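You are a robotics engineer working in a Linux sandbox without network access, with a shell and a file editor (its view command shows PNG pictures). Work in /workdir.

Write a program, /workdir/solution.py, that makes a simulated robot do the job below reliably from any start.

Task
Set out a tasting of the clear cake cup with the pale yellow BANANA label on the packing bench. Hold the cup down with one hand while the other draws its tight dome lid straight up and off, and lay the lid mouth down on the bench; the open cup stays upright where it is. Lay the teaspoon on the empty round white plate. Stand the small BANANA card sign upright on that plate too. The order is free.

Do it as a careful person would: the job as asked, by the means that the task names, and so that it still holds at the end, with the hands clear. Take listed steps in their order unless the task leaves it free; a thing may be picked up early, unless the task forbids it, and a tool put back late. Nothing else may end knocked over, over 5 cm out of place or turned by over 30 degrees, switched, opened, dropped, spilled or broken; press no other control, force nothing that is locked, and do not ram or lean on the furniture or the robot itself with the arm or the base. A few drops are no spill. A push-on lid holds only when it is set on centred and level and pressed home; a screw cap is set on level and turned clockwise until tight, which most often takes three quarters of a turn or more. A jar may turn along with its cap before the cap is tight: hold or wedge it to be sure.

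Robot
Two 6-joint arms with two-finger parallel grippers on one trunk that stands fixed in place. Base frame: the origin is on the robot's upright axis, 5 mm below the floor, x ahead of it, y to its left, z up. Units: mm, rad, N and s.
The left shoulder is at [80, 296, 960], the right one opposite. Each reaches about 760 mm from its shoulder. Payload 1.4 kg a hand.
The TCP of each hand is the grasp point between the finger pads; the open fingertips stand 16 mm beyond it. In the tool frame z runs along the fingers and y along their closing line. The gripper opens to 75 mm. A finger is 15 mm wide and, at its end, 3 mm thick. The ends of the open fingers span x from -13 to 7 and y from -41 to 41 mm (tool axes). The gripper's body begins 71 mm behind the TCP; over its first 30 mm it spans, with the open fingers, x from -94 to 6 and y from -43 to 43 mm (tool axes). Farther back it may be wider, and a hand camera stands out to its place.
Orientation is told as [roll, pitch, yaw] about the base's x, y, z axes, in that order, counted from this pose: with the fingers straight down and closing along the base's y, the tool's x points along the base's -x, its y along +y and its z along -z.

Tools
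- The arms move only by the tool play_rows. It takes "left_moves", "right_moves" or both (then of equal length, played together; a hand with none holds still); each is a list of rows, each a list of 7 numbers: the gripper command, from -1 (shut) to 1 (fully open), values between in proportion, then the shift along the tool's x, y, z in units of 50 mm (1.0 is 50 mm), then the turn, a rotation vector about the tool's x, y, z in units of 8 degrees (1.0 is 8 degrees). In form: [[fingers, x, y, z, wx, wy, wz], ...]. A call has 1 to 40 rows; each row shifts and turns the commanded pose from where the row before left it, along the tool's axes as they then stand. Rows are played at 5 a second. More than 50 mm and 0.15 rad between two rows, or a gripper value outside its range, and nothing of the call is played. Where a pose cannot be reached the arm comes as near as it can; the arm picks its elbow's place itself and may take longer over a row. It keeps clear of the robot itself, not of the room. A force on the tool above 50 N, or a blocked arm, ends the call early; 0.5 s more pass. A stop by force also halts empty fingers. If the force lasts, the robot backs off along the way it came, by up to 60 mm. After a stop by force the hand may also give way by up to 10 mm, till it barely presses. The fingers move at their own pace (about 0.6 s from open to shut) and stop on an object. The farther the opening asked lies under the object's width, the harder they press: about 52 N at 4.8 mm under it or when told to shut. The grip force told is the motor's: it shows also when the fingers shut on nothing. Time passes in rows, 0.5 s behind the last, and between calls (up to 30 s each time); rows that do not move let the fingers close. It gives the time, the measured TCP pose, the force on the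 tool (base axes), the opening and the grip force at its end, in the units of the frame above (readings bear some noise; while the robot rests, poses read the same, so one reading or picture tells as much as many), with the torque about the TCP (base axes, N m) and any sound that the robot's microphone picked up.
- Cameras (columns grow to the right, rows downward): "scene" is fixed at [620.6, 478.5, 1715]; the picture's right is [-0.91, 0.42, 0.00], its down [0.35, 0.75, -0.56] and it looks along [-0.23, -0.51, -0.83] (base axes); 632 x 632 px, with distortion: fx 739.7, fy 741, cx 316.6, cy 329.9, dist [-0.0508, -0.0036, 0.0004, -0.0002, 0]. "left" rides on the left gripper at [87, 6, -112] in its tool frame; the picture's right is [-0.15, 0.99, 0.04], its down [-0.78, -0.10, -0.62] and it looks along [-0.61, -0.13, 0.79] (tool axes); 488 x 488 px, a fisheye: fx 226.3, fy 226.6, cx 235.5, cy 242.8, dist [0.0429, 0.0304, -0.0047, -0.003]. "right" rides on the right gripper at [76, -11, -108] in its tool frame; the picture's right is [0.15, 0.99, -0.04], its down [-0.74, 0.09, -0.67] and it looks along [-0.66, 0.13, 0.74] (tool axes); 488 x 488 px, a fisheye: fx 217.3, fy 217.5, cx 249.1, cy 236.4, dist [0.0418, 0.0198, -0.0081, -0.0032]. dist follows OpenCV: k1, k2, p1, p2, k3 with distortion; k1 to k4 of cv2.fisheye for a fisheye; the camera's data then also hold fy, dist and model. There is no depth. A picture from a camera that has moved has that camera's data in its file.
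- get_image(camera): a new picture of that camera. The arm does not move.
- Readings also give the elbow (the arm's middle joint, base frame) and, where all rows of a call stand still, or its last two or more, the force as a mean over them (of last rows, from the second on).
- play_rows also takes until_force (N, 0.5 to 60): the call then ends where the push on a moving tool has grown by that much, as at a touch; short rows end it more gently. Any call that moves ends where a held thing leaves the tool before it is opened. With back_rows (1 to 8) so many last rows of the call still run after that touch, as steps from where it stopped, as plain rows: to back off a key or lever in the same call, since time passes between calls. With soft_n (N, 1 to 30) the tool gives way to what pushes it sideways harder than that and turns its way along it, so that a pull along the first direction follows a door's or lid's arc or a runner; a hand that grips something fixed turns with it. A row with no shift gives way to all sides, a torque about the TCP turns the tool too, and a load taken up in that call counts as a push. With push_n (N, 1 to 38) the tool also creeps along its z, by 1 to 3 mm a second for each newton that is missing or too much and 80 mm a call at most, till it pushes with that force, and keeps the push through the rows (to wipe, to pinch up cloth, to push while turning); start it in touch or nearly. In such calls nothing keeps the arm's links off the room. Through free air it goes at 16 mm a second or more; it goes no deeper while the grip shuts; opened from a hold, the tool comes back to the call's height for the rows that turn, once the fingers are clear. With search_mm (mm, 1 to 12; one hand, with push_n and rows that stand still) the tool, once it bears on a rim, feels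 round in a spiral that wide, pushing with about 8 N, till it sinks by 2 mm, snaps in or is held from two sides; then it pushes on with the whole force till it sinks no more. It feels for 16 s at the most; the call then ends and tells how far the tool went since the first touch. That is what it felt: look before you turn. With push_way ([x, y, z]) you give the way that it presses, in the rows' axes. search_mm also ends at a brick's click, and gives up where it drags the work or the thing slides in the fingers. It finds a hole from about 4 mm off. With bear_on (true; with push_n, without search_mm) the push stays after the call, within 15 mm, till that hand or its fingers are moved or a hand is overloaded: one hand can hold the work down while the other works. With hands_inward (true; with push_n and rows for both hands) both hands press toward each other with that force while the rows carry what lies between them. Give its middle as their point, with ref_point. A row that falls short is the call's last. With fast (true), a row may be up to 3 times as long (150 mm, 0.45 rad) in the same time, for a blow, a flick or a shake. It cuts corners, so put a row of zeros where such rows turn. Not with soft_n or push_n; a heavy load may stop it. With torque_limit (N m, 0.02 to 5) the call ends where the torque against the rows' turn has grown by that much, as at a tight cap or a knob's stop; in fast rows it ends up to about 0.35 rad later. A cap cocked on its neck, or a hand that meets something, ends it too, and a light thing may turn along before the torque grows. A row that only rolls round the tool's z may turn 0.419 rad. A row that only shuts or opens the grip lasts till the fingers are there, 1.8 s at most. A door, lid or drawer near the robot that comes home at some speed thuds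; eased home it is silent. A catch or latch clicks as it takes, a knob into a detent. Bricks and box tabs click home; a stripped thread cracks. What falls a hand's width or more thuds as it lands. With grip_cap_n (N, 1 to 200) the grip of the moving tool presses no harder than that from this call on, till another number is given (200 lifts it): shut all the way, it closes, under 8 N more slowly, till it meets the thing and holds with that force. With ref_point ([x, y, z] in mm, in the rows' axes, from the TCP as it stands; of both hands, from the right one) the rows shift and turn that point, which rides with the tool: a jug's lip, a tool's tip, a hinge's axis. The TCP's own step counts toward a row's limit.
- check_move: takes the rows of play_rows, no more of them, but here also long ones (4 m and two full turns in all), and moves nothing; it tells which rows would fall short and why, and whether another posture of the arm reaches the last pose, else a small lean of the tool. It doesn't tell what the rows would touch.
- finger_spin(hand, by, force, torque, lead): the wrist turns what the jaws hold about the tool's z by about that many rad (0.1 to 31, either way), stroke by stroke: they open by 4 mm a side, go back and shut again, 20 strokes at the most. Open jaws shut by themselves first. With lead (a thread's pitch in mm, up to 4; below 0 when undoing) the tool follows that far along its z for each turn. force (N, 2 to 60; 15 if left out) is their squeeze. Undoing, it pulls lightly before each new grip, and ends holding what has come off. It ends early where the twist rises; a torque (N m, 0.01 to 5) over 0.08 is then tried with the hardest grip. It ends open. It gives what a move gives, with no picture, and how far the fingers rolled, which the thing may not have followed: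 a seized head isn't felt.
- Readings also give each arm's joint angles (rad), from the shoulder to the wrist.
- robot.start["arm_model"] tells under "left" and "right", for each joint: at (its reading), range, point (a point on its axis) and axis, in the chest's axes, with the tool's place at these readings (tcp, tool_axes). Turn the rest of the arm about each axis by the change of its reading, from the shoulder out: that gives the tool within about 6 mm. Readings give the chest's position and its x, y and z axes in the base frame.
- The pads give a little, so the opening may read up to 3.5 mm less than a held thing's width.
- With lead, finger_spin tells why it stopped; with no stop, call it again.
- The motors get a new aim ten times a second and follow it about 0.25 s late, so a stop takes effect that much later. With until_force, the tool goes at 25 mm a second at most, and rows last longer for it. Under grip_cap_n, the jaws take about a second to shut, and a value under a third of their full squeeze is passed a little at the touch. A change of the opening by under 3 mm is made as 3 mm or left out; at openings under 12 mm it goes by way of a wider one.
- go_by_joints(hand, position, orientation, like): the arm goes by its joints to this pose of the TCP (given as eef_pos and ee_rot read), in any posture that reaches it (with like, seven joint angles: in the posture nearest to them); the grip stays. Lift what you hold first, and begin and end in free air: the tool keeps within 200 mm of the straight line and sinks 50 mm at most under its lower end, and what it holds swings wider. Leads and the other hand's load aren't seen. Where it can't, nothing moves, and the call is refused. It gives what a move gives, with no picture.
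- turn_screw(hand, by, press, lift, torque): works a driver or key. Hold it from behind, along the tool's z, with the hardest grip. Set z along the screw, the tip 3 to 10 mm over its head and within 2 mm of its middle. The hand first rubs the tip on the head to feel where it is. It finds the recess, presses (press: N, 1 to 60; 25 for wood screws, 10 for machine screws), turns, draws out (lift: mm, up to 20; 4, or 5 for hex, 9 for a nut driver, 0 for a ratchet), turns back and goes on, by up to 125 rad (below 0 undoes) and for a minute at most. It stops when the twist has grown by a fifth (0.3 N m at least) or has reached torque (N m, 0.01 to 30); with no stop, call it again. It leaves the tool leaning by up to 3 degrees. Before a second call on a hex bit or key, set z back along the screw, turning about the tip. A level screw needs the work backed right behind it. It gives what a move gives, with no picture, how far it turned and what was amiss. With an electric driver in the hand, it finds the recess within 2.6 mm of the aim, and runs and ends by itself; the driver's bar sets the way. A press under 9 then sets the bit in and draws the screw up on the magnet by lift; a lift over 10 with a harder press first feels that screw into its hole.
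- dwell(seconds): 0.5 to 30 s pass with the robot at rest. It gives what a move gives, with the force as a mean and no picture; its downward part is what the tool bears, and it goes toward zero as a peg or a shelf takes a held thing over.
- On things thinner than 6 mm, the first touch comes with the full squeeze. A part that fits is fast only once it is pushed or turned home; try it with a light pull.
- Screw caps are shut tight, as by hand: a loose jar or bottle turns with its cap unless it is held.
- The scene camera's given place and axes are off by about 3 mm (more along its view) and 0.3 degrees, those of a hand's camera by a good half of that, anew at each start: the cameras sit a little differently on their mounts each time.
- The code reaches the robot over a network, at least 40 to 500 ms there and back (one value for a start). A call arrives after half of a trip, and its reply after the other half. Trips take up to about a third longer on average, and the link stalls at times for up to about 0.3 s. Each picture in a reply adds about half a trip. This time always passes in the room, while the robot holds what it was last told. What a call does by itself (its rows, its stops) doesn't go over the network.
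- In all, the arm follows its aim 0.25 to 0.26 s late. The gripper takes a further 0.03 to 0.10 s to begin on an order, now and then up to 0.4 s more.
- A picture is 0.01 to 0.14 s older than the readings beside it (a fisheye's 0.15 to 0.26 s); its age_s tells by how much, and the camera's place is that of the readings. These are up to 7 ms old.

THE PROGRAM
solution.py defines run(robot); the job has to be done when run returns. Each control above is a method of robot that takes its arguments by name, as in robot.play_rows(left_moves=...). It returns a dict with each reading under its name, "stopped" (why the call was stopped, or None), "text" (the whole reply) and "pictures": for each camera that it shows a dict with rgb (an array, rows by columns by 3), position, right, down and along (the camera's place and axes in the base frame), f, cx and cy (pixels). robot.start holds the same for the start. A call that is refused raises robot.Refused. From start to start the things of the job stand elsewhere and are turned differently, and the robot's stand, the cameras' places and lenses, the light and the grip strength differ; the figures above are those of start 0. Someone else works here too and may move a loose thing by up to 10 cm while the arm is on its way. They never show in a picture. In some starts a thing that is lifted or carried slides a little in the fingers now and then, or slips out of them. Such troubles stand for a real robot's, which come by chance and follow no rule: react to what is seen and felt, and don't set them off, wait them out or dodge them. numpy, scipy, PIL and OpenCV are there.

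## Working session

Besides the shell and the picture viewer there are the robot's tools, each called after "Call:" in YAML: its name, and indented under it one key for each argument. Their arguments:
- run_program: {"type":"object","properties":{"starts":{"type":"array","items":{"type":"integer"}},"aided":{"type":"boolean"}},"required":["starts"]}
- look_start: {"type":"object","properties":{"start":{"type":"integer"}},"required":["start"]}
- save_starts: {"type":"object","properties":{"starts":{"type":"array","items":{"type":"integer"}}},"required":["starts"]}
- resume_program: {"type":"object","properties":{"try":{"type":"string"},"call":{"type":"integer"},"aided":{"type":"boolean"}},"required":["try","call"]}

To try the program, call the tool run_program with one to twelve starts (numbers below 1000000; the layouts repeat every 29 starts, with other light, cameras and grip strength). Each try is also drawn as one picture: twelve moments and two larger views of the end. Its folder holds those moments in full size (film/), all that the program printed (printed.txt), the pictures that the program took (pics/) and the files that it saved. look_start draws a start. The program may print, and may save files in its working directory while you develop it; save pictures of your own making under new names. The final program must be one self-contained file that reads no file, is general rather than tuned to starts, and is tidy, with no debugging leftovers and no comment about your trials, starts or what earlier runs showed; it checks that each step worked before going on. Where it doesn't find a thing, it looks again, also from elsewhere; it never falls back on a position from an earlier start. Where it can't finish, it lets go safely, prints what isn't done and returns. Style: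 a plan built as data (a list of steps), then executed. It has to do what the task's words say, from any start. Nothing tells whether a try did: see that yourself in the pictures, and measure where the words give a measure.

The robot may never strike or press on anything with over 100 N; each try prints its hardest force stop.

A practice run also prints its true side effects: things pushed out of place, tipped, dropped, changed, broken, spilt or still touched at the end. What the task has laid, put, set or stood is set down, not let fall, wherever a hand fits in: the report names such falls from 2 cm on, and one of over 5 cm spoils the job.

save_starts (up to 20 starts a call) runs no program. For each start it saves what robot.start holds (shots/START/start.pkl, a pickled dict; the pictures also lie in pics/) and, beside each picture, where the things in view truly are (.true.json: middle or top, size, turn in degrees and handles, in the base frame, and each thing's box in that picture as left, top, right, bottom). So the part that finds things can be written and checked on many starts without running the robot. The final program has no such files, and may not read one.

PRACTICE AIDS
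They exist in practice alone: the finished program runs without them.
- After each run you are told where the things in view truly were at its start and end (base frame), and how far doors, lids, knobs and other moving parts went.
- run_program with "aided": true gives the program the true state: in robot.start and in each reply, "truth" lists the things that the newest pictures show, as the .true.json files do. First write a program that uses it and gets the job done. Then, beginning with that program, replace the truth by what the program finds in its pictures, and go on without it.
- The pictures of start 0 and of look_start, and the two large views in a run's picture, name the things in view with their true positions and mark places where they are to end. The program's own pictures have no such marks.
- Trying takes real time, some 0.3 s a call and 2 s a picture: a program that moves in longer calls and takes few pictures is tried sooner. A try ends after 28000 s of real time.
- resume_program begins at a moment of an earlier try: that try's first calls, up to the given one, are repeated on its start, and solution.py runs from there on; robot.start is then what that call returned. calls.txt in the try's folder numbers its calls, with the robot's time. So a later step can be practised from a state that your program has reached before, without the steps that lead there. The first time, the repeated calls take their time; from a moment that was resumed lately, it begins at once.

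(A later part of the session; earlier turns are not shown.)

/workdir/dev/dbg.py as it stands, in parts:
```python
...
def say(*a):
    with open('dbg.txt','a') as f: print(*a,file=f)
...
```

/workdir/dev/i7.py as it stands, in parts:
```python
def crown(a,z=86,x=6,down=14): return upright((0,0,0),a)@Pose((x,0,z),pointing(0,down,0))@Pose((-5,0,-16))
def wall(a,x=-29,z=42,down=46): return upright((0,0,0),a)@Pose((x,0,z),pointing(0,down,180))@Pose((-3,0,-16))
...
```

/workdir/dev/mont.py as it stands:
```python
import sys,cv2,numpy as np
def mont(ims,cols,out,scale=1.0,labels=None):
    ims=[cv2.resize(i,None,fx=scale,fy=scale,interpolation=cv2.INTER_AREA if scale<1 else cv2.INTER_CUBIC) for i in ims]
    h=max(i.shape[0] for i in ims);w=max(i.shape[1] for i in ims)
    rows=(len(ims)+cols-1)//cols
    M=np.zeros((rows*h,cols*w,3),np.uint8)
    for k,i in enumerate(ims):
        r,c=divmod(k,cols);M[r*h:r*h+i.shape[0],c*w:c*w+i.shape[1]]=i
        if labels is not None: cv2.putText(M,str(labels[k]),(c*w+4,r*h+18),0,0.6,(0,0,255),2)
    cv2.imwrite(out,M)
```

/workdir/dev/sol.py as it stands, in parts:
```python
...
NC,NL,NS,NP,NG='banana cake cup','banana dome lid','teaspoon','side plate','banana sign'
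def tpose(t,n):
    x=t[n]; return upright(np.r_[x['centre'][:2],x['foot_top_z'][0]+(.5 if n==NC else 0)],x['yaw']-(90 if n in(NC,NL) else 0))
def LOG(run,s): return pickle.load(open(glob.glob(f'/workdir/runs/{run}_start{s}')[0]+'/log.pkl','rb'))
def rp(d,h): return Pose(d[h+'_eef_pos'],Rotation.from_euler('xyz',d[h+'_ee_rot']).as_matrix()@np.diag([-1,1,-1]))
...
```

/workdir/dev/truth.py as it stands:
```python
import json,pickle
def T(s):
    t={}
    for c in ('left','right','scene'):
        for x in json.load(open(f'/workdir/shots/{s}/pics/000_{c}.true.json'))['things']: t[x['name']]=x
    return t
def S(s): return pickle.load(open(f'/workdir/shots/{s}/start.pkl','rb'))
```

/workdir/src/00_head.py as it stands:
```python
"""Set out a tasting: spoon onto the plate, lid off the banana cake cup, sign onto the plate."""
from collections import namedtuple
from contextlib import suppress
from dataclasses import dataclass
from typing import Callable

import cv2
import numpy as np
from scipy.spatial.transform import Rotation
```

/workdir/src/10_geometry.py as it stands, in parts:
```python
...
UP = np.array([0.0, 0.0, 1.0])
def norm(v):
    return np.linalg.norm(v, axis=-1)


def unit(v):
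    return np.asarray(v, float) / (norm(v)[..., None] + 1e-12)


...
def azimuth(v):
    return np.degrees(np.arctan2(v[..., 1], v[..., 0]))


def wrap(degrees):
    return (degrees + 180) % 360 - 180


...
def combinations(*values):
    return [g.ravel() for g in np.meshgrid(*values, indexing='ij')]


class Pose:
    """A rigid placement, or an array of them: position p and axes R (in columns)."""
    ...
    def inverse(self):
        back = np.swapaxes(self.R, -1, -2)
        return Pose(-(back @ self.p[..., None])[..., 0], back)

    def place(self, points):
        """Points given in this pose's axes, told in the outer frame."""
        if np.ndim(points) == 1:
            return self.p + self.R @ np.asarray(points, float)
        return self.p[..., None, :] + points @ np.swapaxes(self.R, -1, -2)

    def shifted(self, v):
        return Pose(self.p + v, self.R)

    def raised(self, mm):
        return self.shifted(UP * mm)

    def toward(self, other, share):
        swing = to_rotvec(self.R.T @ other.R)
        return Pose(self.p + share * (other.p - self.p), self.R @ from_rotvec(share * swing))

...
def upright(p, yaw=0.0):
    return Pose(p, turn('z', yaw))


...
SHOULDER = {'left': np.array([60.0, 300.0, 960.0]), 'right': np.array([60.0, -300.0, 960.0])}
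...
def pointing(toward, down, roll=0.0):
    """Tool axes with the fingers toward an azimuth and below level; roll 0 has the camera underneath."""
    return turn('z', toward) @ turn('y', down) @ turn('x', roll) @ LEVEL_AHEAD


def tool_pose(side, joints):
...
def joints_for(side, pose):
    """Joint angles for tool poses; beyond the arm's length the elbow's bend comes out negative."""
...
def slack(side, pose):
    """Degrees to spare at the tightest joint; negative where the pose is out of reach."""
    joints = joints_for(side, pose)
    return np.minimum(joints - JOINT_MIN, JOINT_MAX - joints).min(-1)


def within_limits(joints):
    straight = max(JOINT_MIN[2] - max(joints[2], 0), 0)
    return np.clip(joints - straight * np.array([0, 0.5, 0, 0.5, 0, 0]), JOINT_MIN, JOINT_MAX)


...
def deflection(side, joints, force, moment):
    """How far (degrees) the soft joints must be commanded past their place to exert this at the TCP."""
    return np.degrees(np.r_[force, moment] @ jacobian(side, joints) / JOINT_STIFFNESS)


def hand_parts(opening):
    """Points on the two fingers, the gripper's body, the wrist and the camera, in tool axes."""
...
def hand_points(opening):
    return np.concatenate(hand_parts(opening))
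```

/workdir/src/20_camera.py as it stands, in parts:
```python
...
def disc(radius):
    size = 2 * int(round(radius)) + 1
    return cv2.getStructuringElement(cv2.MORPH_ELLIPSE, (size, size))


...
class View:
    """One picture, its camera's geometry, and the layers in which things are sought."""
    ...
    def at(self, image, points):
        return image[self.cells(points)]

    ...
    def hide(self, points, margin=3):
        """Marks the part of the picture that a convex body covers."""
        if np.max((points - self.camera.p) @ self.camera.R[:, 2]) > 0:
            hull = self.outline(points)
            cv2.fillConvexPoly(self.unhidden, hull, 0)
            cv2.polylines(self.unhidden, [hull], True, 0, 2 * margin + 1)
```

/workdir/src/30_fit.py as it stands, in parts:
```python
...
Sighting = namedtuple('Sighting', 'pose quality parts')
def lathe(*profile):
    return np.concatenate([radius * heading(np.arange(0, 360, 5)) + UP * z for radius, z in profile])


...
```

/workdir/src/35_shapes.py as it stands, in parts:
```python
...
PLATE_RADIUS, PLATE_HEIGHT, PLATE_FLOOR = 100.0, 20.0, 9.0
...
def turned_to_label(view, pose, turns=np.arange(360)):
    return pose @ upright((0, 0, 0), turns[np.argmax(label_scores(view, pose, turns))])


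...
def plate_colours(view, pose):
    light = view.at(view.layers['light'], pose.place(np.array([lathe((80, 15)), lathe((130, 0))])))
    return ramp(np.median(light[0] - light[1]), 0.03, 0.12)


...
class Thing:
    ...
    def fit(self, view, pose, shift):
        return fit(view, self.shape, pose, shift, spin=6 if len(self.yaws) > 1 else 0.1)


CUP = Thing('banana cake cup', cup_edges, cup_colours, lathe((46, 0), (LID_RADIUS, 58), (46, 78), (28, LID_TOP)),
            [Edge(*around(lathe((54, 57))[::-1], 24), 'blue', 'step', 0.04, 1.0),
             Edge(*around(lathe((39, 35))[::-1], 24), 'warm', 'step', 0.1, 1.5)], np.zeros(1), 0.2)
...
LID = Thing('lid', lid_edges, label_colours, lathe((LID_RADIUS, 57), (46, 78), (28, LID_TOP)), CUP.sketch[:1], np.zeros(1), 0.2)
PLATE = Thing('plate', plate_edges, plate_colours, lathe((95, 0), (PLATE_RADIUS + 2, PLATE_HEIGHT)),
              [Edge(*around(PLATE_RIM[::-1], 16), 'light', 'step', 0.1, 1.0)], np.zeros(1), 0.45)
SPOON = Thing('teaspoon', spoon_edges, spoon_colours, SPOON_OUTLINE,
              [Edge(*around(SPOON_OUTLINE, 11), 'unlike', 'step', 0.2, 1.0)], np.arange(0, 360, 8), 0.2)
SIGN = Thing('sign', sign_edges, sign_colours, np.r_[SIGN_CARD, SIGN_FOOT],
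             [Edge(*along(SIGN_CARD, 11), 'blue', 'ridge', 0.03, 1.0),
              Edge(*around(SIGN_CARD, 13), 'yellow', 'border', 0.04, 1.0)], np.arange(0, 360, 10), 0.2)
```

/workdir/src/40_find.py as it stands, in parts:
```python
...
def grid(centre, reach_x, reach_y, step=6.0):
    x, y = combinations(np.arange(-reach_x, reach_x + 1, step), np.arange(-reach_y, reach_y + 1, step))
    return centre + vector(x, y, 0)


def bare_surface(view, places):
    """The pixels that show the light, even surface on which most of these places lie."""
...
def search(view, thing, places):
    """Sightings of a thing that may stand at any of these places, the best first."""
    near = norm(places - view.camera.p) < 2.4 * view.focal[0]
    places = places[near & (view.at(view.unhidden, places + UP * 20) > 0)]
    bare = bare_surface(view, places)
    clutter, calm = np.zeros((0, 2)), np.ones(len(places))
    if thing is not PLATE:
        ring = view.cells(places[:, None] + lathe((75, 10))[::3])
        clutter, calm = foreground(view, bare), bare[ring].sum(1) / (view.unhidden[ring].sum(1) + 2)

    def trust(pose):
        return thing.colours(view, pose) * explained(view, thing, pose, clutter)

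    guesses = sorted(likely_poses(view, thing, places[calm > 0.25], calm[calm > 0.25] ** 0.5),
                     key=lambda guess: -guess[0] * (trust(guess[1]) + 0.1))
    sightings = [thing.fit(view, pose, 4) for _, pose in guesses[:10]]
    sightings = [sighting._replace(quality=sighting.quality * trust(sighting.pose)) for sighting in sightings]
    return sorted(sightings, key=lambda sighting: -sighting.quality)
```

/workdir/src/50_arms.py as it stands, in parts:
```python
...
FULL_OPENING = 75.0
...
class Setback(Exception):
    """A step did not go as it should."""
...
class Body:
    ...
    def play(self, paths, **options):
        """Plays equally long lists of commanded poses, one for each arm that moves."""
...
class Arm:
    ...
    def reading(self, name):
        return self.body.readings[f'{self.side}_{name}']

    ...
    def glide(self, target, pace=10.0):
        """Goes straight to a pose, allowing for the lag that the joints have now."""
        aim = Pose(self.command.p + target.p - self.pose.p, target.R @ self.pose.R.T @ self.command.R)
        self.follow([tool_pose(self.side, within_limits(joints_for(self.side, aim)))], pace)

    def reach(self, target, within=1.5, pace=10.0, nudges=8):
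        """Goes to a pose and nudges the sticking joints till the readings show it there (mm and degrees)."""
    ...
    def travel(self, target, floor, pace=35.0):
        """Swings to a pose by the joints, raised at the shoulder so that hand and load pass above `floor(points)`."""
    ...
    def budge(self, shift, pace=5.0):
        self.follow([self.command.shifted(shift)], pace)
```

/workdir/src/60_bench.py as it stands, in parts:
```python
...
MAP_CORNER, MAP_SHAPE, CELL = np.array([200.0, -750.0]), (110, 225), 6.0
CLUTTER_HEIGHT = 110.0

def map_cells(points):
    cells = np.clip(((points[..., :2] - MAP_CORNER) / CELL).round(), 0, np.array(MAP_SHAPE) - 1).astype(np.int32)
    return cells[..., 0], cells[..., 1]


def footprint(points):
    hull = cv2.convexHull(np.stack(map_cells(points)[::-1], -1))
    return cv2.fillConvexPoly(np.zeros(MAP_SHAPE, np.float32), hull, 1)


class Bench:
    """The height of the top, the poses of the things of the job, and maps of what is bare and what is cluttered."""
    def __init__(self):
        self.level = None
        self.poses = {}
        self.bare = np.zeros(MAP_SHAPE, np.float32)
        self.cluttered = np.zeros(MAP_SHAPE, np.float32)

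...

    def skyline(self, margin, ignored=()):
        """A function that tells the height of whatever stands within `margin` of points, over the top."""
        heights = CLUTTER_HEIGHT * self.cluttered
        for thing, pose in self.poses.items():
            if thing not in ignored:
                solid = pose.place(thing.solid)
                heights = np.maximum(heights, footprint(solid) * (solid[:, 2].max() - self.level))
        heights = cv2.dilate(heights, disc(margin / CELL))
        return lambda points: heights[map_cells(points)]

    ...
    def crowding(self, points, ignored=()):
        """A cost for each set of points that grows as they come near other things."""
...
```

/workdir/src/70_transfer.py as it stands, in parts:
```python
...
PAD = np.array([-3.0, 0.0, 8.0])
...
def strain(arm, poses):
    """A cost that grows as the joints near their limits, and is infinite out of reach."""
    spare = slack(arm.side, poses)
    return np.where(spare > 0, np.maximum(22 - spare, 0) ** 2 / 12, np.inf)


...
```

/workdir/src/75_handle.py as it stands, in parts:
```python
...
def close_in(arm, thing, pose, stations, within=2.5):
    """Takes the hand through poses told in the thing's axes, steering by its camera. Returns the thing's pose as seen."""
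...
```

```bash
cd /workdir && cp src/80_lid.py dev/old_80_lid.txt && cat > src/80_lid.py <<'EOF'


# ---------------------------------------------------------------- opening the cup

# The cup and its lid are wider than the hands open. Both have ten flats, one of them under the label. The left hand
# pinches the lid at the edge of its crown. The right hand grips the cup across a corner of its wall or, where it
# can't reach that far, bears on a flat with its fingertips.
CORNERS = np.arange(18, 360, 36)
CROWN_HEIGHT, CROWN_WIDTH, LID_MOUTH = 91.5, 54.5, 57.0
Hold = namedtuple('Hold', 'pose opening shut weakness')
Opening = namedtuple('Opening', 'cost turn pinch hold')


def crown_grip(way, down):
    return upright((0, 0, 0), way) @ Pose((7, 0, CROWN_HEIGHT), pointing(0, down)) @ Pose((-5, 0, -16))


def wall_grip(way, radius, axes):
    return upright((0, 0, 0), way) @ Pose((-radius, 0, 44), axes) @ Pose((3, 0, -16))


HOLDS = [Hold(wall_grip(108, 30, pointing(0, 40, 180)), FULL_OPENING, 63, 0),
         Hold(wall_grip(108, 30, pointing(0, 35, 180)), FULL_OPENING, 63, 5),
         Hold(wall_grip(90, 48, pointing(0, 9, -90)), 0, 0, 45)]


def way_of(pose):
    return unit(pose.R[..., 2] * (1, 1, 0))


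def backed(pose, back, up=0.0):
    return pose.shifted(UP * up - way_of(pose) * np.asarray(back)[..., None])


def shortfall(arm, poses):
    """By how many mm the hand has to stay back from each pose."""
    backs = np.arange(0, 61, 2.0)
    reached = slack(arm.side, backed(Pose(poses.p[..., None, :], poses.R[..., None, :, :]), backs)) > 6
    return np.where(reached, backs, np.inf).min(-1)


def plan_opening(body, bench):
    """The grips, in the cup's axes, for which the cup has to be turned and nudged the least."""
    corner, down, turns = combinations(CORNERS, (15, 20, 25), np.arange(-15, 16, 3))
    cups, pinches, options = bench.poses[CUP] @ upright((0, 0, 0), turns), crown_grip(corner, down), []
    pinching = strain(body.left, cups @ pinches) + (down - 15) / 2 + np.abs(turns) / 2 + 4 * (turns != 0)
    pinching += 0.5 * bench.crowding((cups @ pinches).place(hand_points(FULL_OPENING)), [CUP])
    for hold in HOLDS:
        grips = upright((0, 0, 0), corner) @ hold.pose
        costs = pinching + hold.weakness + shortfall(body.right, cups @ grips) ** 1.2
        costs += 0.3 * bench.crowding((cups @ grips).place(hand_points(hold.opening)), [CUP])
        k = np.argmin(costs)
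        options.append(Opening(costs[k], turns[k], pinches[k], hold._replace(pose=grips[k])))
    return min(options, key=lambda option: option.cost)


def pinch_crown(bench, arm, thing, pinch):
    """The fingers start low on the dome and ride up to the crown's edge. Returns the pose as this hand sees it."""
    pose = bench.poses[thing]
    arm.opening = FULL_OPENING
    arm.travel(pose @ backed(pinch, 45, 35), bench.low_road)
    pose = close_in(arm, thing, pose, [backed(pinch, 45, 35)])
    for depth in (5, 7.5, 3.5):
        pose = close_in(arm, thing, pose, [backed(pinch, 5, 9)])
        arm.reach(pose @ pinch.raised(-depth), within=1.2, nudges=5)
        arm.grip(CROWN_WIDTH - 5, 3)
        arm.budge(-8 * UP)
        w = arm.width
        arm.grip(CROWN_WIDTH - 7)
        say('  crown', arm.side, w, arm.width, arm.reading('grip_force'))
        if arm.width > CROWN_WIDTH - 2.5:
            return pose
        arm.grip(FULL_OPENING)
    raise Setback('the fingers find no hold on the lid')


def take_hold(body, bench, plan):
    """Brings the left hand onto the lid and the right hand onto the cup's wall."""
    puller, holder = body.arms
    cup, grip = bench.poses[CUP], plan.hold.pose
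    turned = upright((0, 0, 0), plan.turn)
    station = backed(turned @ grip, shortfall(holder, cup @ turned @ grip) + 50, 35)
    holder.opening = plan.hold.opening
    holder.travel(cup @ station, bench.low_road)
    cup = close_in(holder, CUP, cup, [station]) @ turned
    lid = pinch_crown(bench, puller, CUP, plan.pinch)
    if plan.turn:
        puller.reach(upright(lid.p, plan.turn) @ Pose(-lid.p) @ puller.pose, within=3, pace=4, nudges=3)
    cup = close_in(holder, CUP, cup, [backed(grip, shortfall(holder, cup @ grip) + 20, 3)], within=1.5)
    short = shortfall(holder, cup @ grip)
    holder.reach(cup @ backed(grip, short), within=1.5, nudges=4)
    puller.glide(puller.pose.shifted(-short * way_of(holder.pose)), pace=4)
    say('hold', short, (cup @ grip).inverse().place(holder.pose.p))


def draw_lid(body, hold):
    """Holds the cup down and draws the lid up ever harder. Whenever the hold slips, the hands lean more on each other."""
    puller, holder = body.arms
    at_rest = {arm: joints_for(arm.side, arm.command) for arm in body.arms}
    ahead, lever, height = way_of(holder.pose), holder.pose.place(PAD) - puller.pose.place(PAD), puller.pose.p[2]
    l0, r0 = puller.pose, holder.pose

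    def exert(lean, pull, rows):
        drawing = pull * UP - lean * ahead
        loads = {puller: (drawing, np.cross(lever, drawing)), holder: (max(lean - 2, 0) * ahead - 0.7 * pull * UP, np.zeros(3))}
        aims = {arm: tool_pose(arm.side, within_limits(joints + deflection(arm.side, joints, *loads[arm])))
                for arm, joints in at_rest.items()}
        with suppress(Slip):
            body.play({arm: [arm.command.toward(aim, (k + 1) / rows) for k in range(rows)] for arm, aim in aims.items()})

    def slip():
        return puller.pose.p[2] - 0.5 * holder.pose.p[2] - holder.width

    lean, pull, body.sounds = 4, 0, ''
    exert(lean, pull, 6)
    holder.grip(hold.shut, lean + 1)
    while pull < 25 and lean < 18 and puller.pose.p[2] < height + 22 and 'pop' not in body.sounds:
        before = slip()
        exert(lean, pull, 2)
        if pull % 2 == 0 or slip() > before + 1.2: say('   ', lean, pull, holder.width, holder.reading('grip_force'), '%.1f' % (slip() - before), 'L', puller.pose.p - l0.p, 'R', holder.pose.p - r0.p, puller.width)
        if slip() < before + 1.2:
            pull += 0.5
        elif 'pop' not in body.sounds:
            lean += 1
            holder.grip(hold.shut, lean + 1)
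    if 'pop' not in body.sounds:
        holder.grip(hold.opening)
        exert(0, 0, 20)
        raise Setback('the lid did not come off')
EOF
sed -n '/^def spot_for_lid/,/^def push_cup/p' dev/old_80_lid.txt | head -n -3 | (echo; echo; cat) >> src/80_lid.py
cat > dev/j1.py <<'EOF'
import sys; sys.path.insert(0,'dev')
from sol import *
from types import SimpleNamespace as N
b=N(left=N(side='left'),right=N(side='right'))
def dense(w):
    o=[]
    for p in hand_parts(w):
        i,j=np.triu_indices(len(p)); o+= [p[i]*k+p[j]*(1-k) for k in(.3,.7)]
    return np.concatenate(o)
from scipy.spatial import cKDTree as K
for s in range(29):
    t=TR(s); bench=Bench(); bench.level=tpose(t,NP).p[2]; c=tpose(t,NC); bench.poses={CUP:c,PLATE:tpose(t,NP)}
    t0=time.time(); plan=plan_opening(b,bench); t0=time.time()-t0; c=c@upright((0,0,0),plan.turn); h=c@plan.hold.pose; p=c@plan.pinch
    T=K(h.place(dense(plan.hold.opening))); cl=[T.query(p.shifted(k*(UP-way_of(h))).place(dense(54)))[0].min() for k in(0,20,40)]
    dn=lambda p:-np.degrees(np.arcsin(p.R[2,2]))
    print(s,'%.0f'%plan.cost,'s%.0f t%d'%(shortfall(b.right,h),plan.turn),'h%.0f/%.0f p%.0f/%.0f'%(azimuth(way_of(h)),dn(h),azimuth(way_of(p)),dn(p)),'sl%.0f'%slack('left',p),np.round(cl),end=' |\n'[:2+s%2])
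print(t0,tpose(TR(15),NC).p)
EOF
python3 dev/j1.py
```

```text
0 45 s0 t0 h29/9 p-61/15 sl20 [44. 50. 55.] |1 45 s0 t0 h50/9 p-40/15 sl34 [44. 50. 55.] |
2 45 s0 t0 h39/9 p-51/15 sl30 [44. 50. 55.] |3 45 s0 t0 h50/9 p-40/15 sl30 [44. 50. 55.] |
4 45 s0 t0 h47/9 p-43/15 sl34 [44. 50. 55.] |5 45 s0 t0 h28/9 p-62/15 sl23 [44. 50. 55.] |
6 45 s0 t0 h57/9 p-33/15 sl51 [44. 50. 55.] |7 45 s0 t0 h47/9 p-43/15 sl45 [44. 50. 55.] |
8 49 s0 t0 h17/9 p-73/20 sl19 [45. 51. 57.] |9 60 s4 t-12 h59/9 p-31/15 sl44 [44. 50. 55.] |
10 45 s0 t0 h45/9 p-45/15 sl49 [44. 50. 55.] |11 45 s0 t0 h39/9 p-51/15 sl34 [44. 50. 55.] |
12 45 s0 t0 h46/9 p-44/15 sl38 [44. 50. 55.] |13 45 s0 t0 h51/9 p-39/15 sl39 [44. 50. 55.] |
14 100 s28 t0 h54/9 p-36/15 sl35 [44. 50. 55.] |15 45 s0 t0 h59/9 p-31/15 sl49 [44. 50. 55.] |
16 62 s4 t15 h53/9 p-37/15 sl39 [44. 50. 55.] |17 45 s0 t0 h34/9 p-56/15 sl25 [44. 50. 55.] |
18 45 s0 t0 h59/9 p-31/15 sl48 [44. 50. 55.] |19 45 s0 t0 h37/9 p-53/15 sl31 [44. 50. 55.] |
20 45 s0 t0 h59/9 p-31/15 sl42 [44. 50. 55.] |21 45 s0 t0 h42/9 p-48/15 sl45 [44. 50. 55.] |
22 45 s0 t0 h48/9 p-42/15 sl47 [44. 50. 55.] |23 45 s0 t0 h72/9 p-18/15 sl35 [44. 50. 55.] |
24 45 s0 t0 h56/9 p-34/15 sl53 [44. 50. 55.] |25 45 s0 t0 h39/9 p-51/15 sl31 [44. 50. 55.] |
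26 45 s0 t0 h52/9 p-38/15 sl41 [44. 50. 55.] |27 45 s0 t0 h32/9 p-58/15 sl34 [44. 50. 55.] |
28 45 s0 t0 h49/9 p-41/15 sl57 [44. 50. 55.] |0.04063296318054199 [560.  266.  910.5]
```

```bash
cd /workdir && cat dev/c2.sh dev/c2.py dev/truth.py dev/mont.py; ls shots | wc -l; ls shots | tr '\n' ' '; python3 - <<'EOF'
import sys; sys.path.insert(0,'/workdir/dev')
from sol import *
mont([ST(s)['pictures']['scene']['rgb'][...,::-1].copy() for s in (1,6,10,4,8,9,16,17,20,22,26,28)],4,'/workdir/dev/z.png',.6,[str(s) for s in (1,6,10,4,8,9,16,17,20,22,26,28)])
EOF
```

```text
export OMP_NUM_THREADS=1 OPENBLAS_NUM_THREADS=1; cd /workdir; rm -f dev/z_*.png
(python3 dev/c2.py $1 > /tmp/a.txt 2>&1 & python3 dev/c2.py $2 > /tmp/b.txt 2>&1; wait)
python3 -c "
import cv2,numpy as np,glob
cv2.imwrite('/workdir/dev/z.png',np.vstack([cv2.imread(f) for f in sorted(glob.glob('/workdir/dev/z_*.png'))]))"
exec(open('/workdir/dev/sol.py').read())
TH={'cup':(CUP,NC),'plate':(PLATE,NP),'spoon':(SPOON,NS),'sign':(SIGN,NG)}
for w in sys.argv[1:]:
  thing,N=TH[w]; print(w); t0=time.time(); cnt=0; ims=[]; lab=[]
  for s in range(12):
    o=[]
    for e in LOG('010',s)[:3]:
        if e['cam']==('left' if w=='sign' else 'right') and w!='plate': continue
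        v=V(e); T=tpose(e['truth'],N); cnt+=1
        if w in('spoon','sign'):
            v.hide(fit(v,plate_edges,tpose(e['truth'],NP)).pose.place(lathe((100,0),(102,20))),4); v.hide(fit(v,cup_edges,tpose(e['truth'],NC)).pose.place(CUP.solid),2)
        S=search(v,thing,grid(np.array([530,-50,T.p[2]]),230,570))
        good=[norm(np.cross(unit(x.pose.p-v.camera.p),T.p-v.camera.p))<(15 if e['cam']=='scene' else 35) and (w=='plate' or abs(wrap(x.pose.yaw-T.yaw))<18) for x in S]
        g=max([(x.quality,-i) for i,(x,k) in enumerate(zip(S,good)) if k],default=(0,-9)); b=max([(x.quality,norm(x.pose.p-T.p)) for x,k in zip(S,good) if not k],default=(0,0))
        o.append('%s %.2f(%d) bad %.2f@%3d%s'%(e['cam'][0],g[0],-g[1],*b,'!' if b[0]>g[0] else ' ')+(' dz%3d'%(S[-g[1]].pose.p[2]-T.p[2]) if g[0] else ''))
        if b[0]>g[0]*.85 or g[0]<.15:
            p=[x.pose for x in S if x.quality==b[0]][:1]; p=p[0] if p else T
            ims.append(crop(v,p.place((0,0,15)),110,190,p.place(np.concatenate([e.points[::2] for e in thing.shape(p.inverse().place(v.camera.p))])))); ims.append(crop(v,T.place((0,0,15)),110,190)); lab+=['%d%s %.2f'%(s,e['cam'][0],b[0]),'T %.2f'%g[0]]
    print('%2d'%s,' | '.join(o))
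  print((time.time()-t0)/cnt)
  if ims: mont(ims[:40],10,f'/workdir/dev/z_{w}.png',1,lab)
import json,pickle
def T(s):
    t={}
    for c in ('left','right','scene'):
        for x in json.load(open(f'/workdir/shots/{s}/pics/000_{c}.true.json'))['things']: t[x['name']]=x
    return t
def S(s): return pickle.load(open(f'/workdir/shots/{s}/start.pkl','rb'))
import sys,cv2,numpy as np
def mont(ims,cols,out,scale=1.0,labels=None):
    ims=[cv2.resize(i,None,fx=scale,fy=scale,interpolation=cv2.INTER_AREA if scale<1 else cv2.INTER_CUBIC) for i in ims]
    h=max(i.shape[0] for i in ims);w=max(i.shape[1] for i in ims)
    rows=(len(ims)+cols-1)//cols
    M=np.zeros((rows*h,cols*w,3),np.uint8)
    for k,i in enumerate(ims):
        r,c=divmod(k,cols);M[r*h:r*h+i.shape[0],c*w:c*w+i.shape[1]]=i
        if labels is not None: cv2.putText(M,str(labels[k]),(c*w+4,r*h+18),0,0.6,(0,0,255),2)
    cv2.imwrite(out,M)
40
0 1 10 11 12 13 14 15 16 17 18 19 2 20 21 22 23 24 25 26 27 28 29 3 30 31 32 33 34 35 36 37 38 39 4 5 6 7 8 9 
```

View /workdir/dev/z.png

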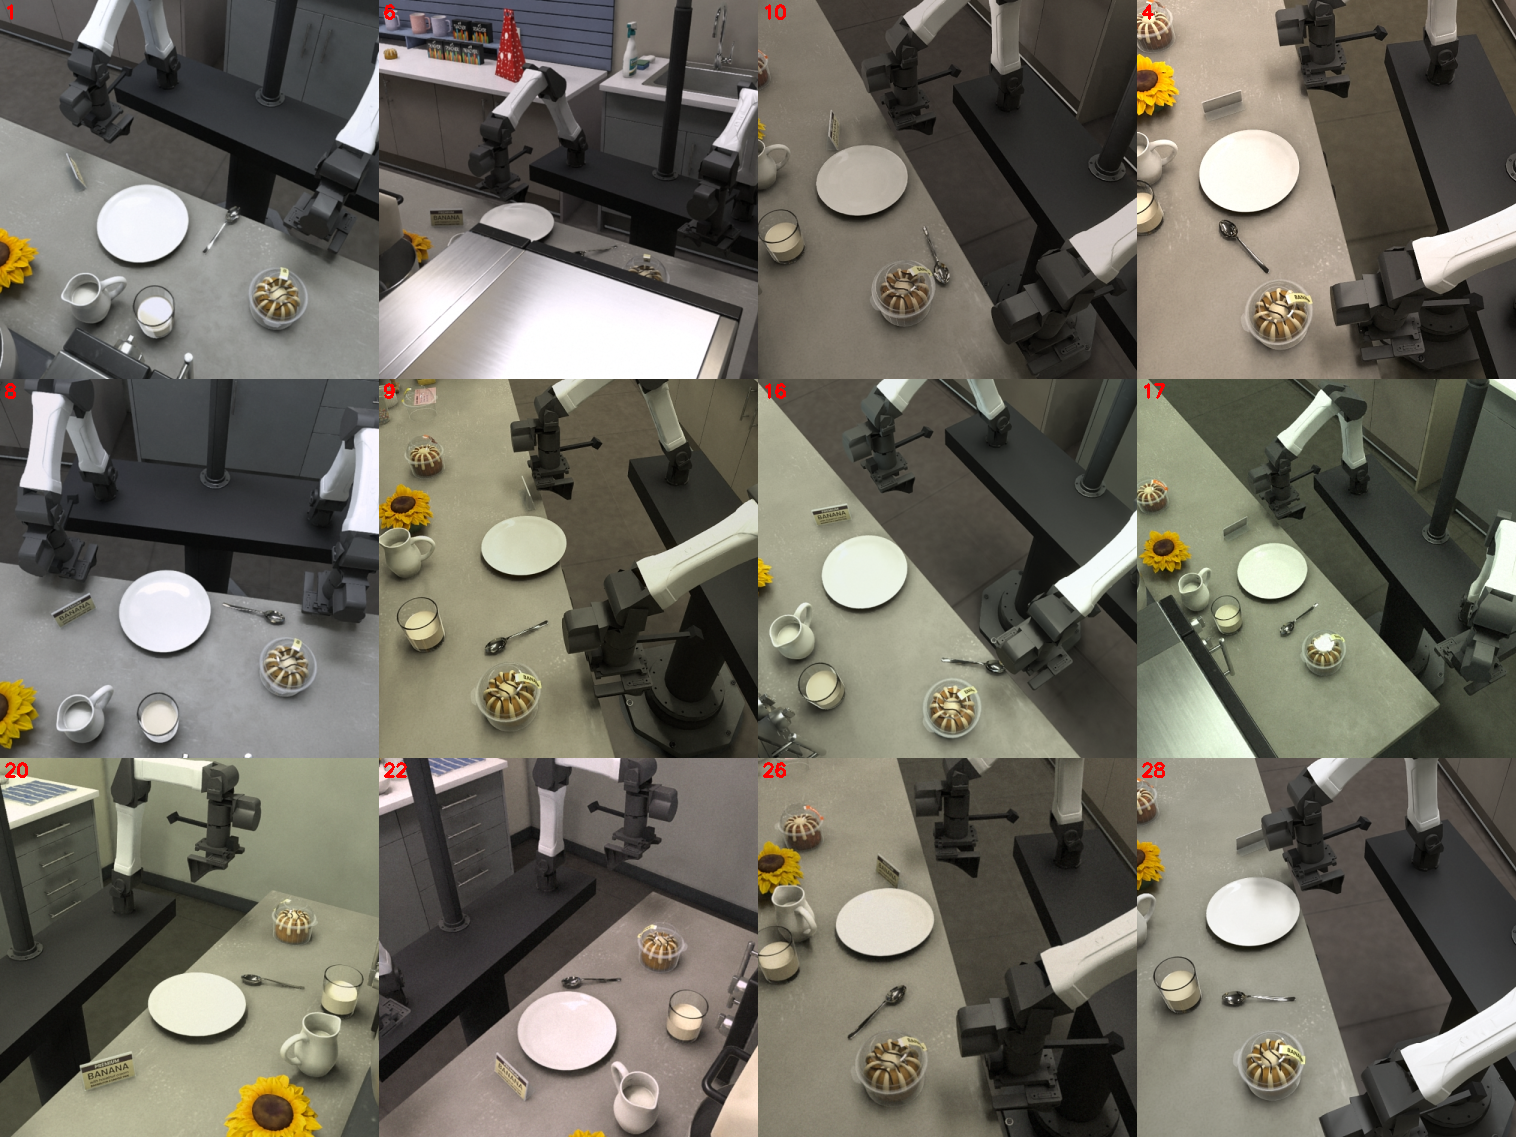

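```bash
cd /workdir && python3 - <<'EOF'
import re
p='src/20_camera.py'; s=open(p).read()
s+='''
    def without(self, solids):
        view = copy(self)
        view.unhidden = self.unhidden.copy()
        for points in solids:
            view.hide(points)
        return view

    def shows(self, places):
        """Whether things at these places would be in plain sight, and large enough to be told."""
        return (norm(places - self.camera.p) < 2.4 * self.focal[0]) & (self.at(self.unhidden, places + UP * 20) > 0)

    def grounded(self, pose, level):
        """The upright pose at this level that lies on the same line of sight."""
        ray = pose.p - self.camera.p
        return upright(pose.p + ray * (level - pose.p[2]) / ray[2], pose.yaw)
'''
open(p,'w').write(s)
p='src/00_head.py'; s=open(p).read()
s=s.replace('from dataclasses','from copy import copy\nfrom dataclasses'); open(p,'w').write(s)
p='src/40_find.py'; s=open(p).read()
s=s.replace('''    near = norm(places - view.camera.p) < 2.4 * view.focal[0]
    places = places[near & (view.at(view.unhidden, places + UP * 20) > 0)]
''','''    places = places[view.shows(places)]
''')
s=re.sub(r'def grid.*?\n\n\n','',s,1,flags=re.S)
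open(p,'w').write(s)
p='src/60_bench.py'; s=open(p).read()
s=s.replace('self.level = None','self.level = USUAL_LEVEL').replace('CLUTTER_HEIGHT = 110.0','USUAL_LEVEL, CLUTTER_HEIGHT = 900.0, 110.0')
s=s.replace('''    def skyline(''','''    def places_in_reach(self):
        places = self.places
        nearest = np.min([norm(places - shoulder) for shoulder in SHOULDER.values()], 0)
        return places[(nearest < 720) & (places[..., 0] > 280)]

    def over_plate(self, points):
        return norm((points - self.poses[PLATE].p)[..., :2]) < PLATE_RADIUS

    def skyline(''')
open(p,'w').write(s)
EOF
cat > src/65_survey.py <<'EOF'


# ---------------------------------------------------------------- surveying the bench

SURE, LIKELY = 0.5, 0.25


def line_up(views, bench):
    """Finds the plate and the top's height, and turns the hands' views so that they agree on them.

    Returns the views that have a free sight of the plate.
    """
    plates = {view: seen for view in views for seen in search(view, PLATE, bench.places_in_reach())[:1]
              if seen.quality > PLATE.least_quality}
    if not plates:
        raise Setback('the plate is not to be seen')
    middle = next(iter(plates.values())).pose.p
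    for view, (pose, *_) in plates.items():
        if view.fisheye:
            eye = view.camera.p
            swing, _ = Rotation.align_vectors([unit(middle - eye), UP], [unit(pose.p - eye), pose.R[:, 2]])
            view.camera = Pose(middle + swing.apply(eye - pose.p), swing.as_matrix() @ view.camera.R)
    bench.level, bench.poses[PLATE] = middle[2], upright(middle)
    return [view for view, seen in plates.items() if view.fisheye or seen.quality > 0.75]


def chart(views, bench):
    """Maps the bare top, and as clutter whatever else lies behind its front edge and is not a thing of the job."""
    plate, bench.bare = bench.poses[PLATE], np.zeros(MAP_SHAPE, np.float32)
    for view in views:
        view = view.without([plate.place(PLATE.solid)])
        places = bench.places_in_reach()
        bare = bare_surface(view, places[view.shows(places) & (np.abs(places - plate.p)[:, 0] < 120)])
        bench.bare = np.maximum(bench.bare, view.at(bare, bench.places) * view.shows(bench.places))
    known = sum(cv2.dilate(footprint(pose.place(thing.solid)), disc(5)) for thing, pose in bench.poses.items())
    others = np.maximum.accumulate(bench.bare) * (bench.bare + known == 0)
    bench.cluttered = cv2.morphologyEx(others, cv2.MORPH_OPEN, disc(3))


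def resting_level(bench, thing, place):
    return bench.level + PLATE_FLOOR * bench.over_plate(place) - LID_MOUTH * (thing is LID)


def confirm(views, bench, thing, pose):
    """The sum of what all views bear out of a thing at about this pose, and its pose in the best of them."""
    sightings = [Sighting(pose, 0.0, None)]
    for view in views:
        if view.shows(pose.place(thing.solid.mean(0))):
            seen = thing.fit(view, pose, 7)
            sightings.append(Sighting(view.grounded(seen.pose, resting_level(bench, thing, pose.p)),
                                      seen.quality * thing.colours(view, seen.pose), None))
    best = max(sightings, key=lambda seen: seen.quality)
    return best._replace(quality=sum(seen.quality for seen in sightings), parts=[round(s.quality, 2) for s in sightings[1:]])


def candidates(views, bench, thing):
    """Sightings of a thing anywhere on the top or on the plate."""
    places = bench.places_in_reach()
    on_plate = bench.over_plate(places)
    others = {other: pose.place(other.solid) for other, pose in bench.poses.items() if other is not thing}
    for view in views:
        for region, hidden in ((places[~on_plate], others), (places[on_plate], others.keys() - {PLATE})):
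            region[:, 2] = resting_level(bench, thing, region)
            for seen in search(view.without(others[other] for other in hidden), thing, region)[:3]:
                if seen.quality > 0.08:
                    pose = view.grounded(seen.pose, region[0, 2])
                    echo = confirm([other for other in views if other is not view], bench, thing, pose)
                    yield Sighting(pose, seen.quality + 0.7 * echo.quality, (views.index(view), round(seen.quality, 2), echo.parts))


def locate(views, bench, thing):
    """Notes where a thing is now, if it is to be seen."""
    seen = [confirm(views, bench, thing, bench.poses.pop(thing))] if thing in bench.poses else []
    if not seen or seen[0].quality < SURE:
        seen += candidates(views, bench, thing)
    best = max(seen, key=lambda sighting: sighting.quality, default=None)
    if best and best.quality > LIKELY:
        bench.poses[thing] = best.pose
EOF
sed -i 's/^CROWN_HEIGHT, CROWN_WIDTH, LID_MOUTH = .*/CROWN_HEIGHT, CROWN_WIDTH = 91.5, 54.5/' src/80_lid.py
sed -i 's/^CUP_HEIGHT, FLANGE_HEIGHT, CAKE_TOP, LID_TOP, LID_RADIUS = .*/LID_MOUTH, CAKE_TOP, LID_TOP, LID_RADIUS = 57.0, 64.0, 93.0, 55.5/' src/35_shapes.py
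grep -n "CUP_HEIGHT\|FLANGE_HEIGHT" src/*.py
cat >> dev/sol.py <<'EOF'
def V(e):
    v=View(e['pic'])
    for h in('left','right'):
        own=h==e['cam']
        for part in hand_parts(e['read'][h+'_width'])[:3 if own else None]: v.hide(rp(e['read'],h).place(part),3 if own else 8)
    return v
def say(*a): pass
def pmap(f,xs):
    import multiprocessing as mp
    cv2.setNumThreads(1)
    with mp.Pool(2) as p: return p.map(f,xs,1)
EOF
cat > dev/m1.py <<'EOF'
import os; os.environ['OMP_NUM_THREADS']=os.environ['OPENBLAS_NUM_THREADS']='1'
exec(open('/workdir/dev/sol.py').read())
def one(a):
    run,s=a; L=LOG(run,s); es=[[e for e in L if e['cam']==c][0] for c in('scene','left','right')]; views=[V(e) for e in es]; t=L[2]['truth']
    t0=time.time(); bench=Bench(); good=line_up(views,bench); o=['%2d n%d %s'%(s,len(good),(bench.poses[PLATE].p-tpose(t,NP).p).round())]
    for th,N in((CUP,NC),(SPOON,NS),(SIGN,NG)):
        S=sorted(candidates(views,bench,th),key=lambda x:-x.quality); T=tpose(t,N)
        ok=[norm((x.pose.p-T.p)[:2])<30 and(th is CUP or abs(wrap(x.pose.yaw-T.yaw))<18) for x in S]
        g=[x for x,k in zip(S,ok) if k]; b=[x for x,k in zip(S,ok) if not k]
        o.append((('%.2f v%d e%2d'%(g[0].quality,g[0].parts[0],norm((g[0].pose.p-T.p)[:2]))) if g else 'NONE')+(' bad %.2f v%d @%d'%(b[0].quality,b[0].parts[0],norm((b[0].pose.p-T.p)[:2])) if b else '')+('' if ok[:1]==[True] else ' !!!'))
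        if S: bench.poses[th]=S[0].pose
        if th is CUP and g: o.append('y'+str([int(wrap(turned_to_label(v,CUP.fit(v,g[0].pose,6).pose).yaw-T.yaw)) for v in views[:2]]))
    chart(good,bench); print(' | '.join(o),'%.0fs'%(time.time()-t0))
    im=np.stack([bench.bare*160,bench.bare*160,bench.bare*160+bench.cluttered*200],-1)
    for n,x in t.items():
        if 900<x['centre'][2]<1000: im[map_cells(np.array(x['centre'])+lathe((x['size'][1]/2,0)))]=(0,255,0)
    return im[::-1,::-1].astype(np.uint8)
J=eval(sys.argv[1]); mont(pmap(one,J),4,'/workdir/dev/z.png',1.6,[j[1] for j in J])
EOF
python3 dev/m1.py "[('010',s) for s in range(12)]+[('036',s) for s in (14,15,23)]" | sort -n; python3 - <<'EOF'
import sys; sys.path.insert(0,'/workdir/dev')
from sol import *
print([TR(s)[NS]['tilt'] for s in range(40) if NS in TR(s)])
EOF
```

```text
 0 n1 [-0. -9. -6.] | 0.73 v0 e 7 | y[0, -3] | 0.48 v0 e 8 bad 0.25 v1 @311 | 0.85 v0 e 8 bad 0.32 v1 @673 31s
 1 n0 [ 5. -3.  6.] | 0.62 v1 e16 | y[10, 1] | 0.56 v0 e13 bad 0.23 v2 @353 | 0.71 v0 e 7 bad 0.33 v1 @707 31s
 2 n1 [ 9. -5. -3.] | 0.71 v0 e 6 | y[0, 1] | 0.53 v1 e13 bad 0.25 v0 @189 | 0.76 v0 e10 bad 0.33 v1 @769 30s
 3 n1 [-8. -2.  2.] | 0.79 v1 e10 bad 0.15 v0 @773 | y[0, 4] | 0.56 v0 e 8 bad 0.26 v0 @274 | 0.94 v2 e 6 bad 0.45 v1 @307 32s
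 4 n1 [ 6. -2. -6.] | 0.66 v0 e 6 bad 0.27 v0 @782 | y[0, 1] | 0.77 v0 e 6 bad 0.23 v1 @129 | 0.73 v0 e 3 bad 0.30 v1 @495 32s
 5 n1 [-4.  4. -4.] | 0.70 v0 e 6 | y[1, 2] | 0.50 v1 e16 bad 0.19 v2 @551 | 0.63 v0 e11 bad 0.33 v1 @791 29s
 6 n1 [-4. -1. -9.] | 0.29 v1 e19 bad 0.09 v2 @747 | y[2, 1] | NONE bad 0.52 v1 @44 !!! | NONE bad 0.33 v1 @776 !!! 26s
 7 n1 [ 1. -5.  3.] | 0.42 v0 e 7 bad 0.35 v1 @38 | y[3, -43] | 0.78 v2 e10 bad 0.32 v1 @45 | 0.51 v0 e 6 bad 0.45 v1 @709 29s
 8 n2 [-2. -2.  2.] | 0.66 v0 e 1 | y[3, 0] | 0.69 v1 e 3 bad 0.25 v0 @94 | 0.84 v0 e 3 bad 0.39 v2 @313 30s
 9 n0 [-2.  2. -3.] | 0.64 v0 e 5 bad 0.32 v1 @34 | y[0, 1] | 0.68 v0 e 2 bad 0.31 v0 @220 | 0.74 v0 e 2 bad 0.30 v2 @9 27s
10 n1 [ 3. -7. -2.] | 0.58 v0 e 3 bad 0.24 v1 @30 | y[0, 0] | 0.61 v0 e 4 bad 0.22 v1 @32 | NONE bad 0.62 v0 @5 !!! 29s
11 n1 [-2. -4. -8.] | 0.79 v1 e 3 | y[-1, -1] | 0.64 v2 e16 bad 0.20 v0 @553 | 0.62 v0 e 5 bad 0.58 v2 @4 30s
14 n1 [-4. -4. -7.] | 0.69 v0 e 3 bad 0.43 v1 @31 | y[0, 1] | 0.66 v0 e 4 bad 0.52 v1 @30 | NONE bad 0.65 v0 @2 !!! 30s
15 n1 [ 5. -4.  3.] | 0.27 v1 e15 | y[1, -3] | 0.44 v0 e 3 bad 0.22 v1 @67 | 0.81 v0 e 4 bad 0.47 v2 @8 29s
23 n1 [-3. -0. -0.] | 0.73 v1 e13 bad 0.13 v2 @607 | y[0, 1] | 0.65 v0 e 3 bad 0.26 v0 @252 | 0.83 v0 e 3 bad 0.36 v1 @652 26s
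[0, 0, 0, 0, 0, 0, 0, 0, 0, 0, 0, 0, 0, 0, 0, 0, 0, 0, 0, 0, 0, 0, 0, 0, 0, 0, 0, 0, 0, 0, 0, 0, 0, 0, 0, 0, 0, 0, 0, 0]<stdin>:28: DeprecationWarning: 'count' is passed as positional argument
```

View /workdir/dev/z.png

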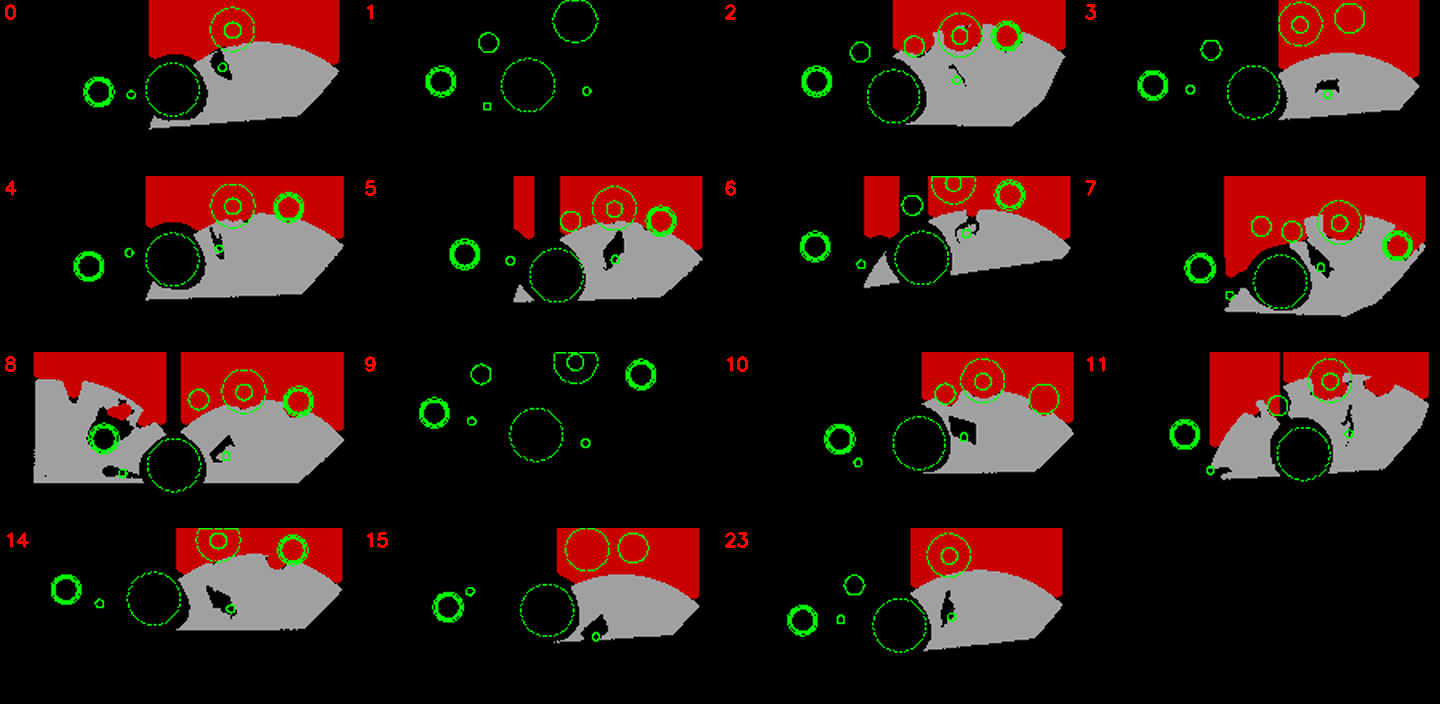

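```bash
cd /workdir && cat > dev/m2.py <<'EOF'
import os; os.environ['OMP_NUM_THREADS']=os.environ['OPENBLAS_NUM_THREADS']='1'
exec(open('/workdir/dev/sol.py').read())
ims=[]
for s in range(12):
    L=LOG('010',s)[:3]; T=tpose(L[2]['truth'],NP); o=[]
    for e in L:
        v=V(e); f=PLATE.fit(v,T,7); o.append('%s q%.2f c%.2f d%3d %s t%.1f'%(e['cam'][0],f.quality,plate_colours(v,f.pose),norm(T.p-v.camera.p),(f.pose.p-T.p).round(),f.pose.tilt))
        if s in(6,9): ims.append(cv2.resize(e['pic']['rgb'][...,::-1]*(.5+.5*v.unhidden[...,None]),(440,440)).astype(np.uint8))
    print(s,' | '.join(o))
mont(ims,3,'dev/z.png')
EOF
python3 dev/m2.py
```

```text
0 s q0.90 c1.00 d972 [ -0. -10.  -7.] t1.0 | l q0.82 c1.00 d573 [-31.   3. -30.] t2.8 | r q0.88 c1.00 d499 [ 3. -3. -7.] t0.8
1 s q0.91 c1.00 d937 [ 5. -3.  6.] t0.2 | l q0.49 c0.86 d561 [13.  5.  5.] t2.5 | r q0.82 c1.00 d520 [10.  7. 31.] t4.4
2 s q0.92 c1.00 d990 [ 9. -6. -3.] t0.6 | l q0.58 c1.00 d569 [14.  3. -6.] t1.6 | r q0.72 c1.00 d489 [-7. -5. -3.] t1.3
3 s q0.88 c1.00 d1017 [-8. -1.  3.] t0.8 | l q0.90 c1.00 d570 [21.  4. 14.] t2.6 | r q0.89 c1.00 d489 [  6. -13. -12.] t1.1
4 s q0.94 c1.00 d1022 [ 5. -0. -3.] t0.2 | l q0.82 c1.00 d576 [ 5.  4. -8.] t2.0 | r q0.91 c1.00 d511 [14. -4.  7.] t2.7
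5 s q0.89 c1.00 d1054 [-4.  3. -5.] t0.6 | l q0.86 c1.00 d628 [19.  6.  3.] t0.8 | r q0.90 c1.00 d424 [-2.  0. -1.] t1.2
6 s q0.59 c1.00 d1335 [ 3.  4. -5.] t1.2 | l q0.85 c1.00 d671 [ 10. -20.  29.] t7.1 | r q0.86 c1.00 d448 [12. -1. 17.] t5.4
7 s q0.85 c1.00 d871 [ 2. -6.  4.] t0.2 | l q0.78 c1.00 d632 [-25.  10. -33.] t2.3 | r q0.88 c1.00 d399 [ 6. 10.  7.] t2.6
8 s q0.92 c1.00 d933 [-0. -2.  5.] t1.0 | l q0.89 c1.00 d535 [31.  7. 18.] t4.3 | r q0.84 c1.00 d453 [  3. -26. -19.] t4.8
9 s q0.93 c1.00 d1029 [-2.  2. -4.] t0.5 | l q0.72 c1.00 d591 [ -2.  -0. -12.] t3.0 | r q0.86 c1.00 d510 [7. 0. 9.] t2.2
10 s q0.94 c1.00 d1038 [ 4. -5. -1.] t0.9 | l q0.82 c1.00 d651 [ -8.   9. -27.] t1.1 | r q0.89 c1.00 d435 [ 8. -8.  2.] t0.2
11 s q0.94 c1.00 d971 [-1. -3. -6.] t0.9 | l q0.84 c1.00 d712 [-11.   1.  -5.] t0.9 | r q0.90 c1.00 d376 [16. -7.  9.] t3.8
```

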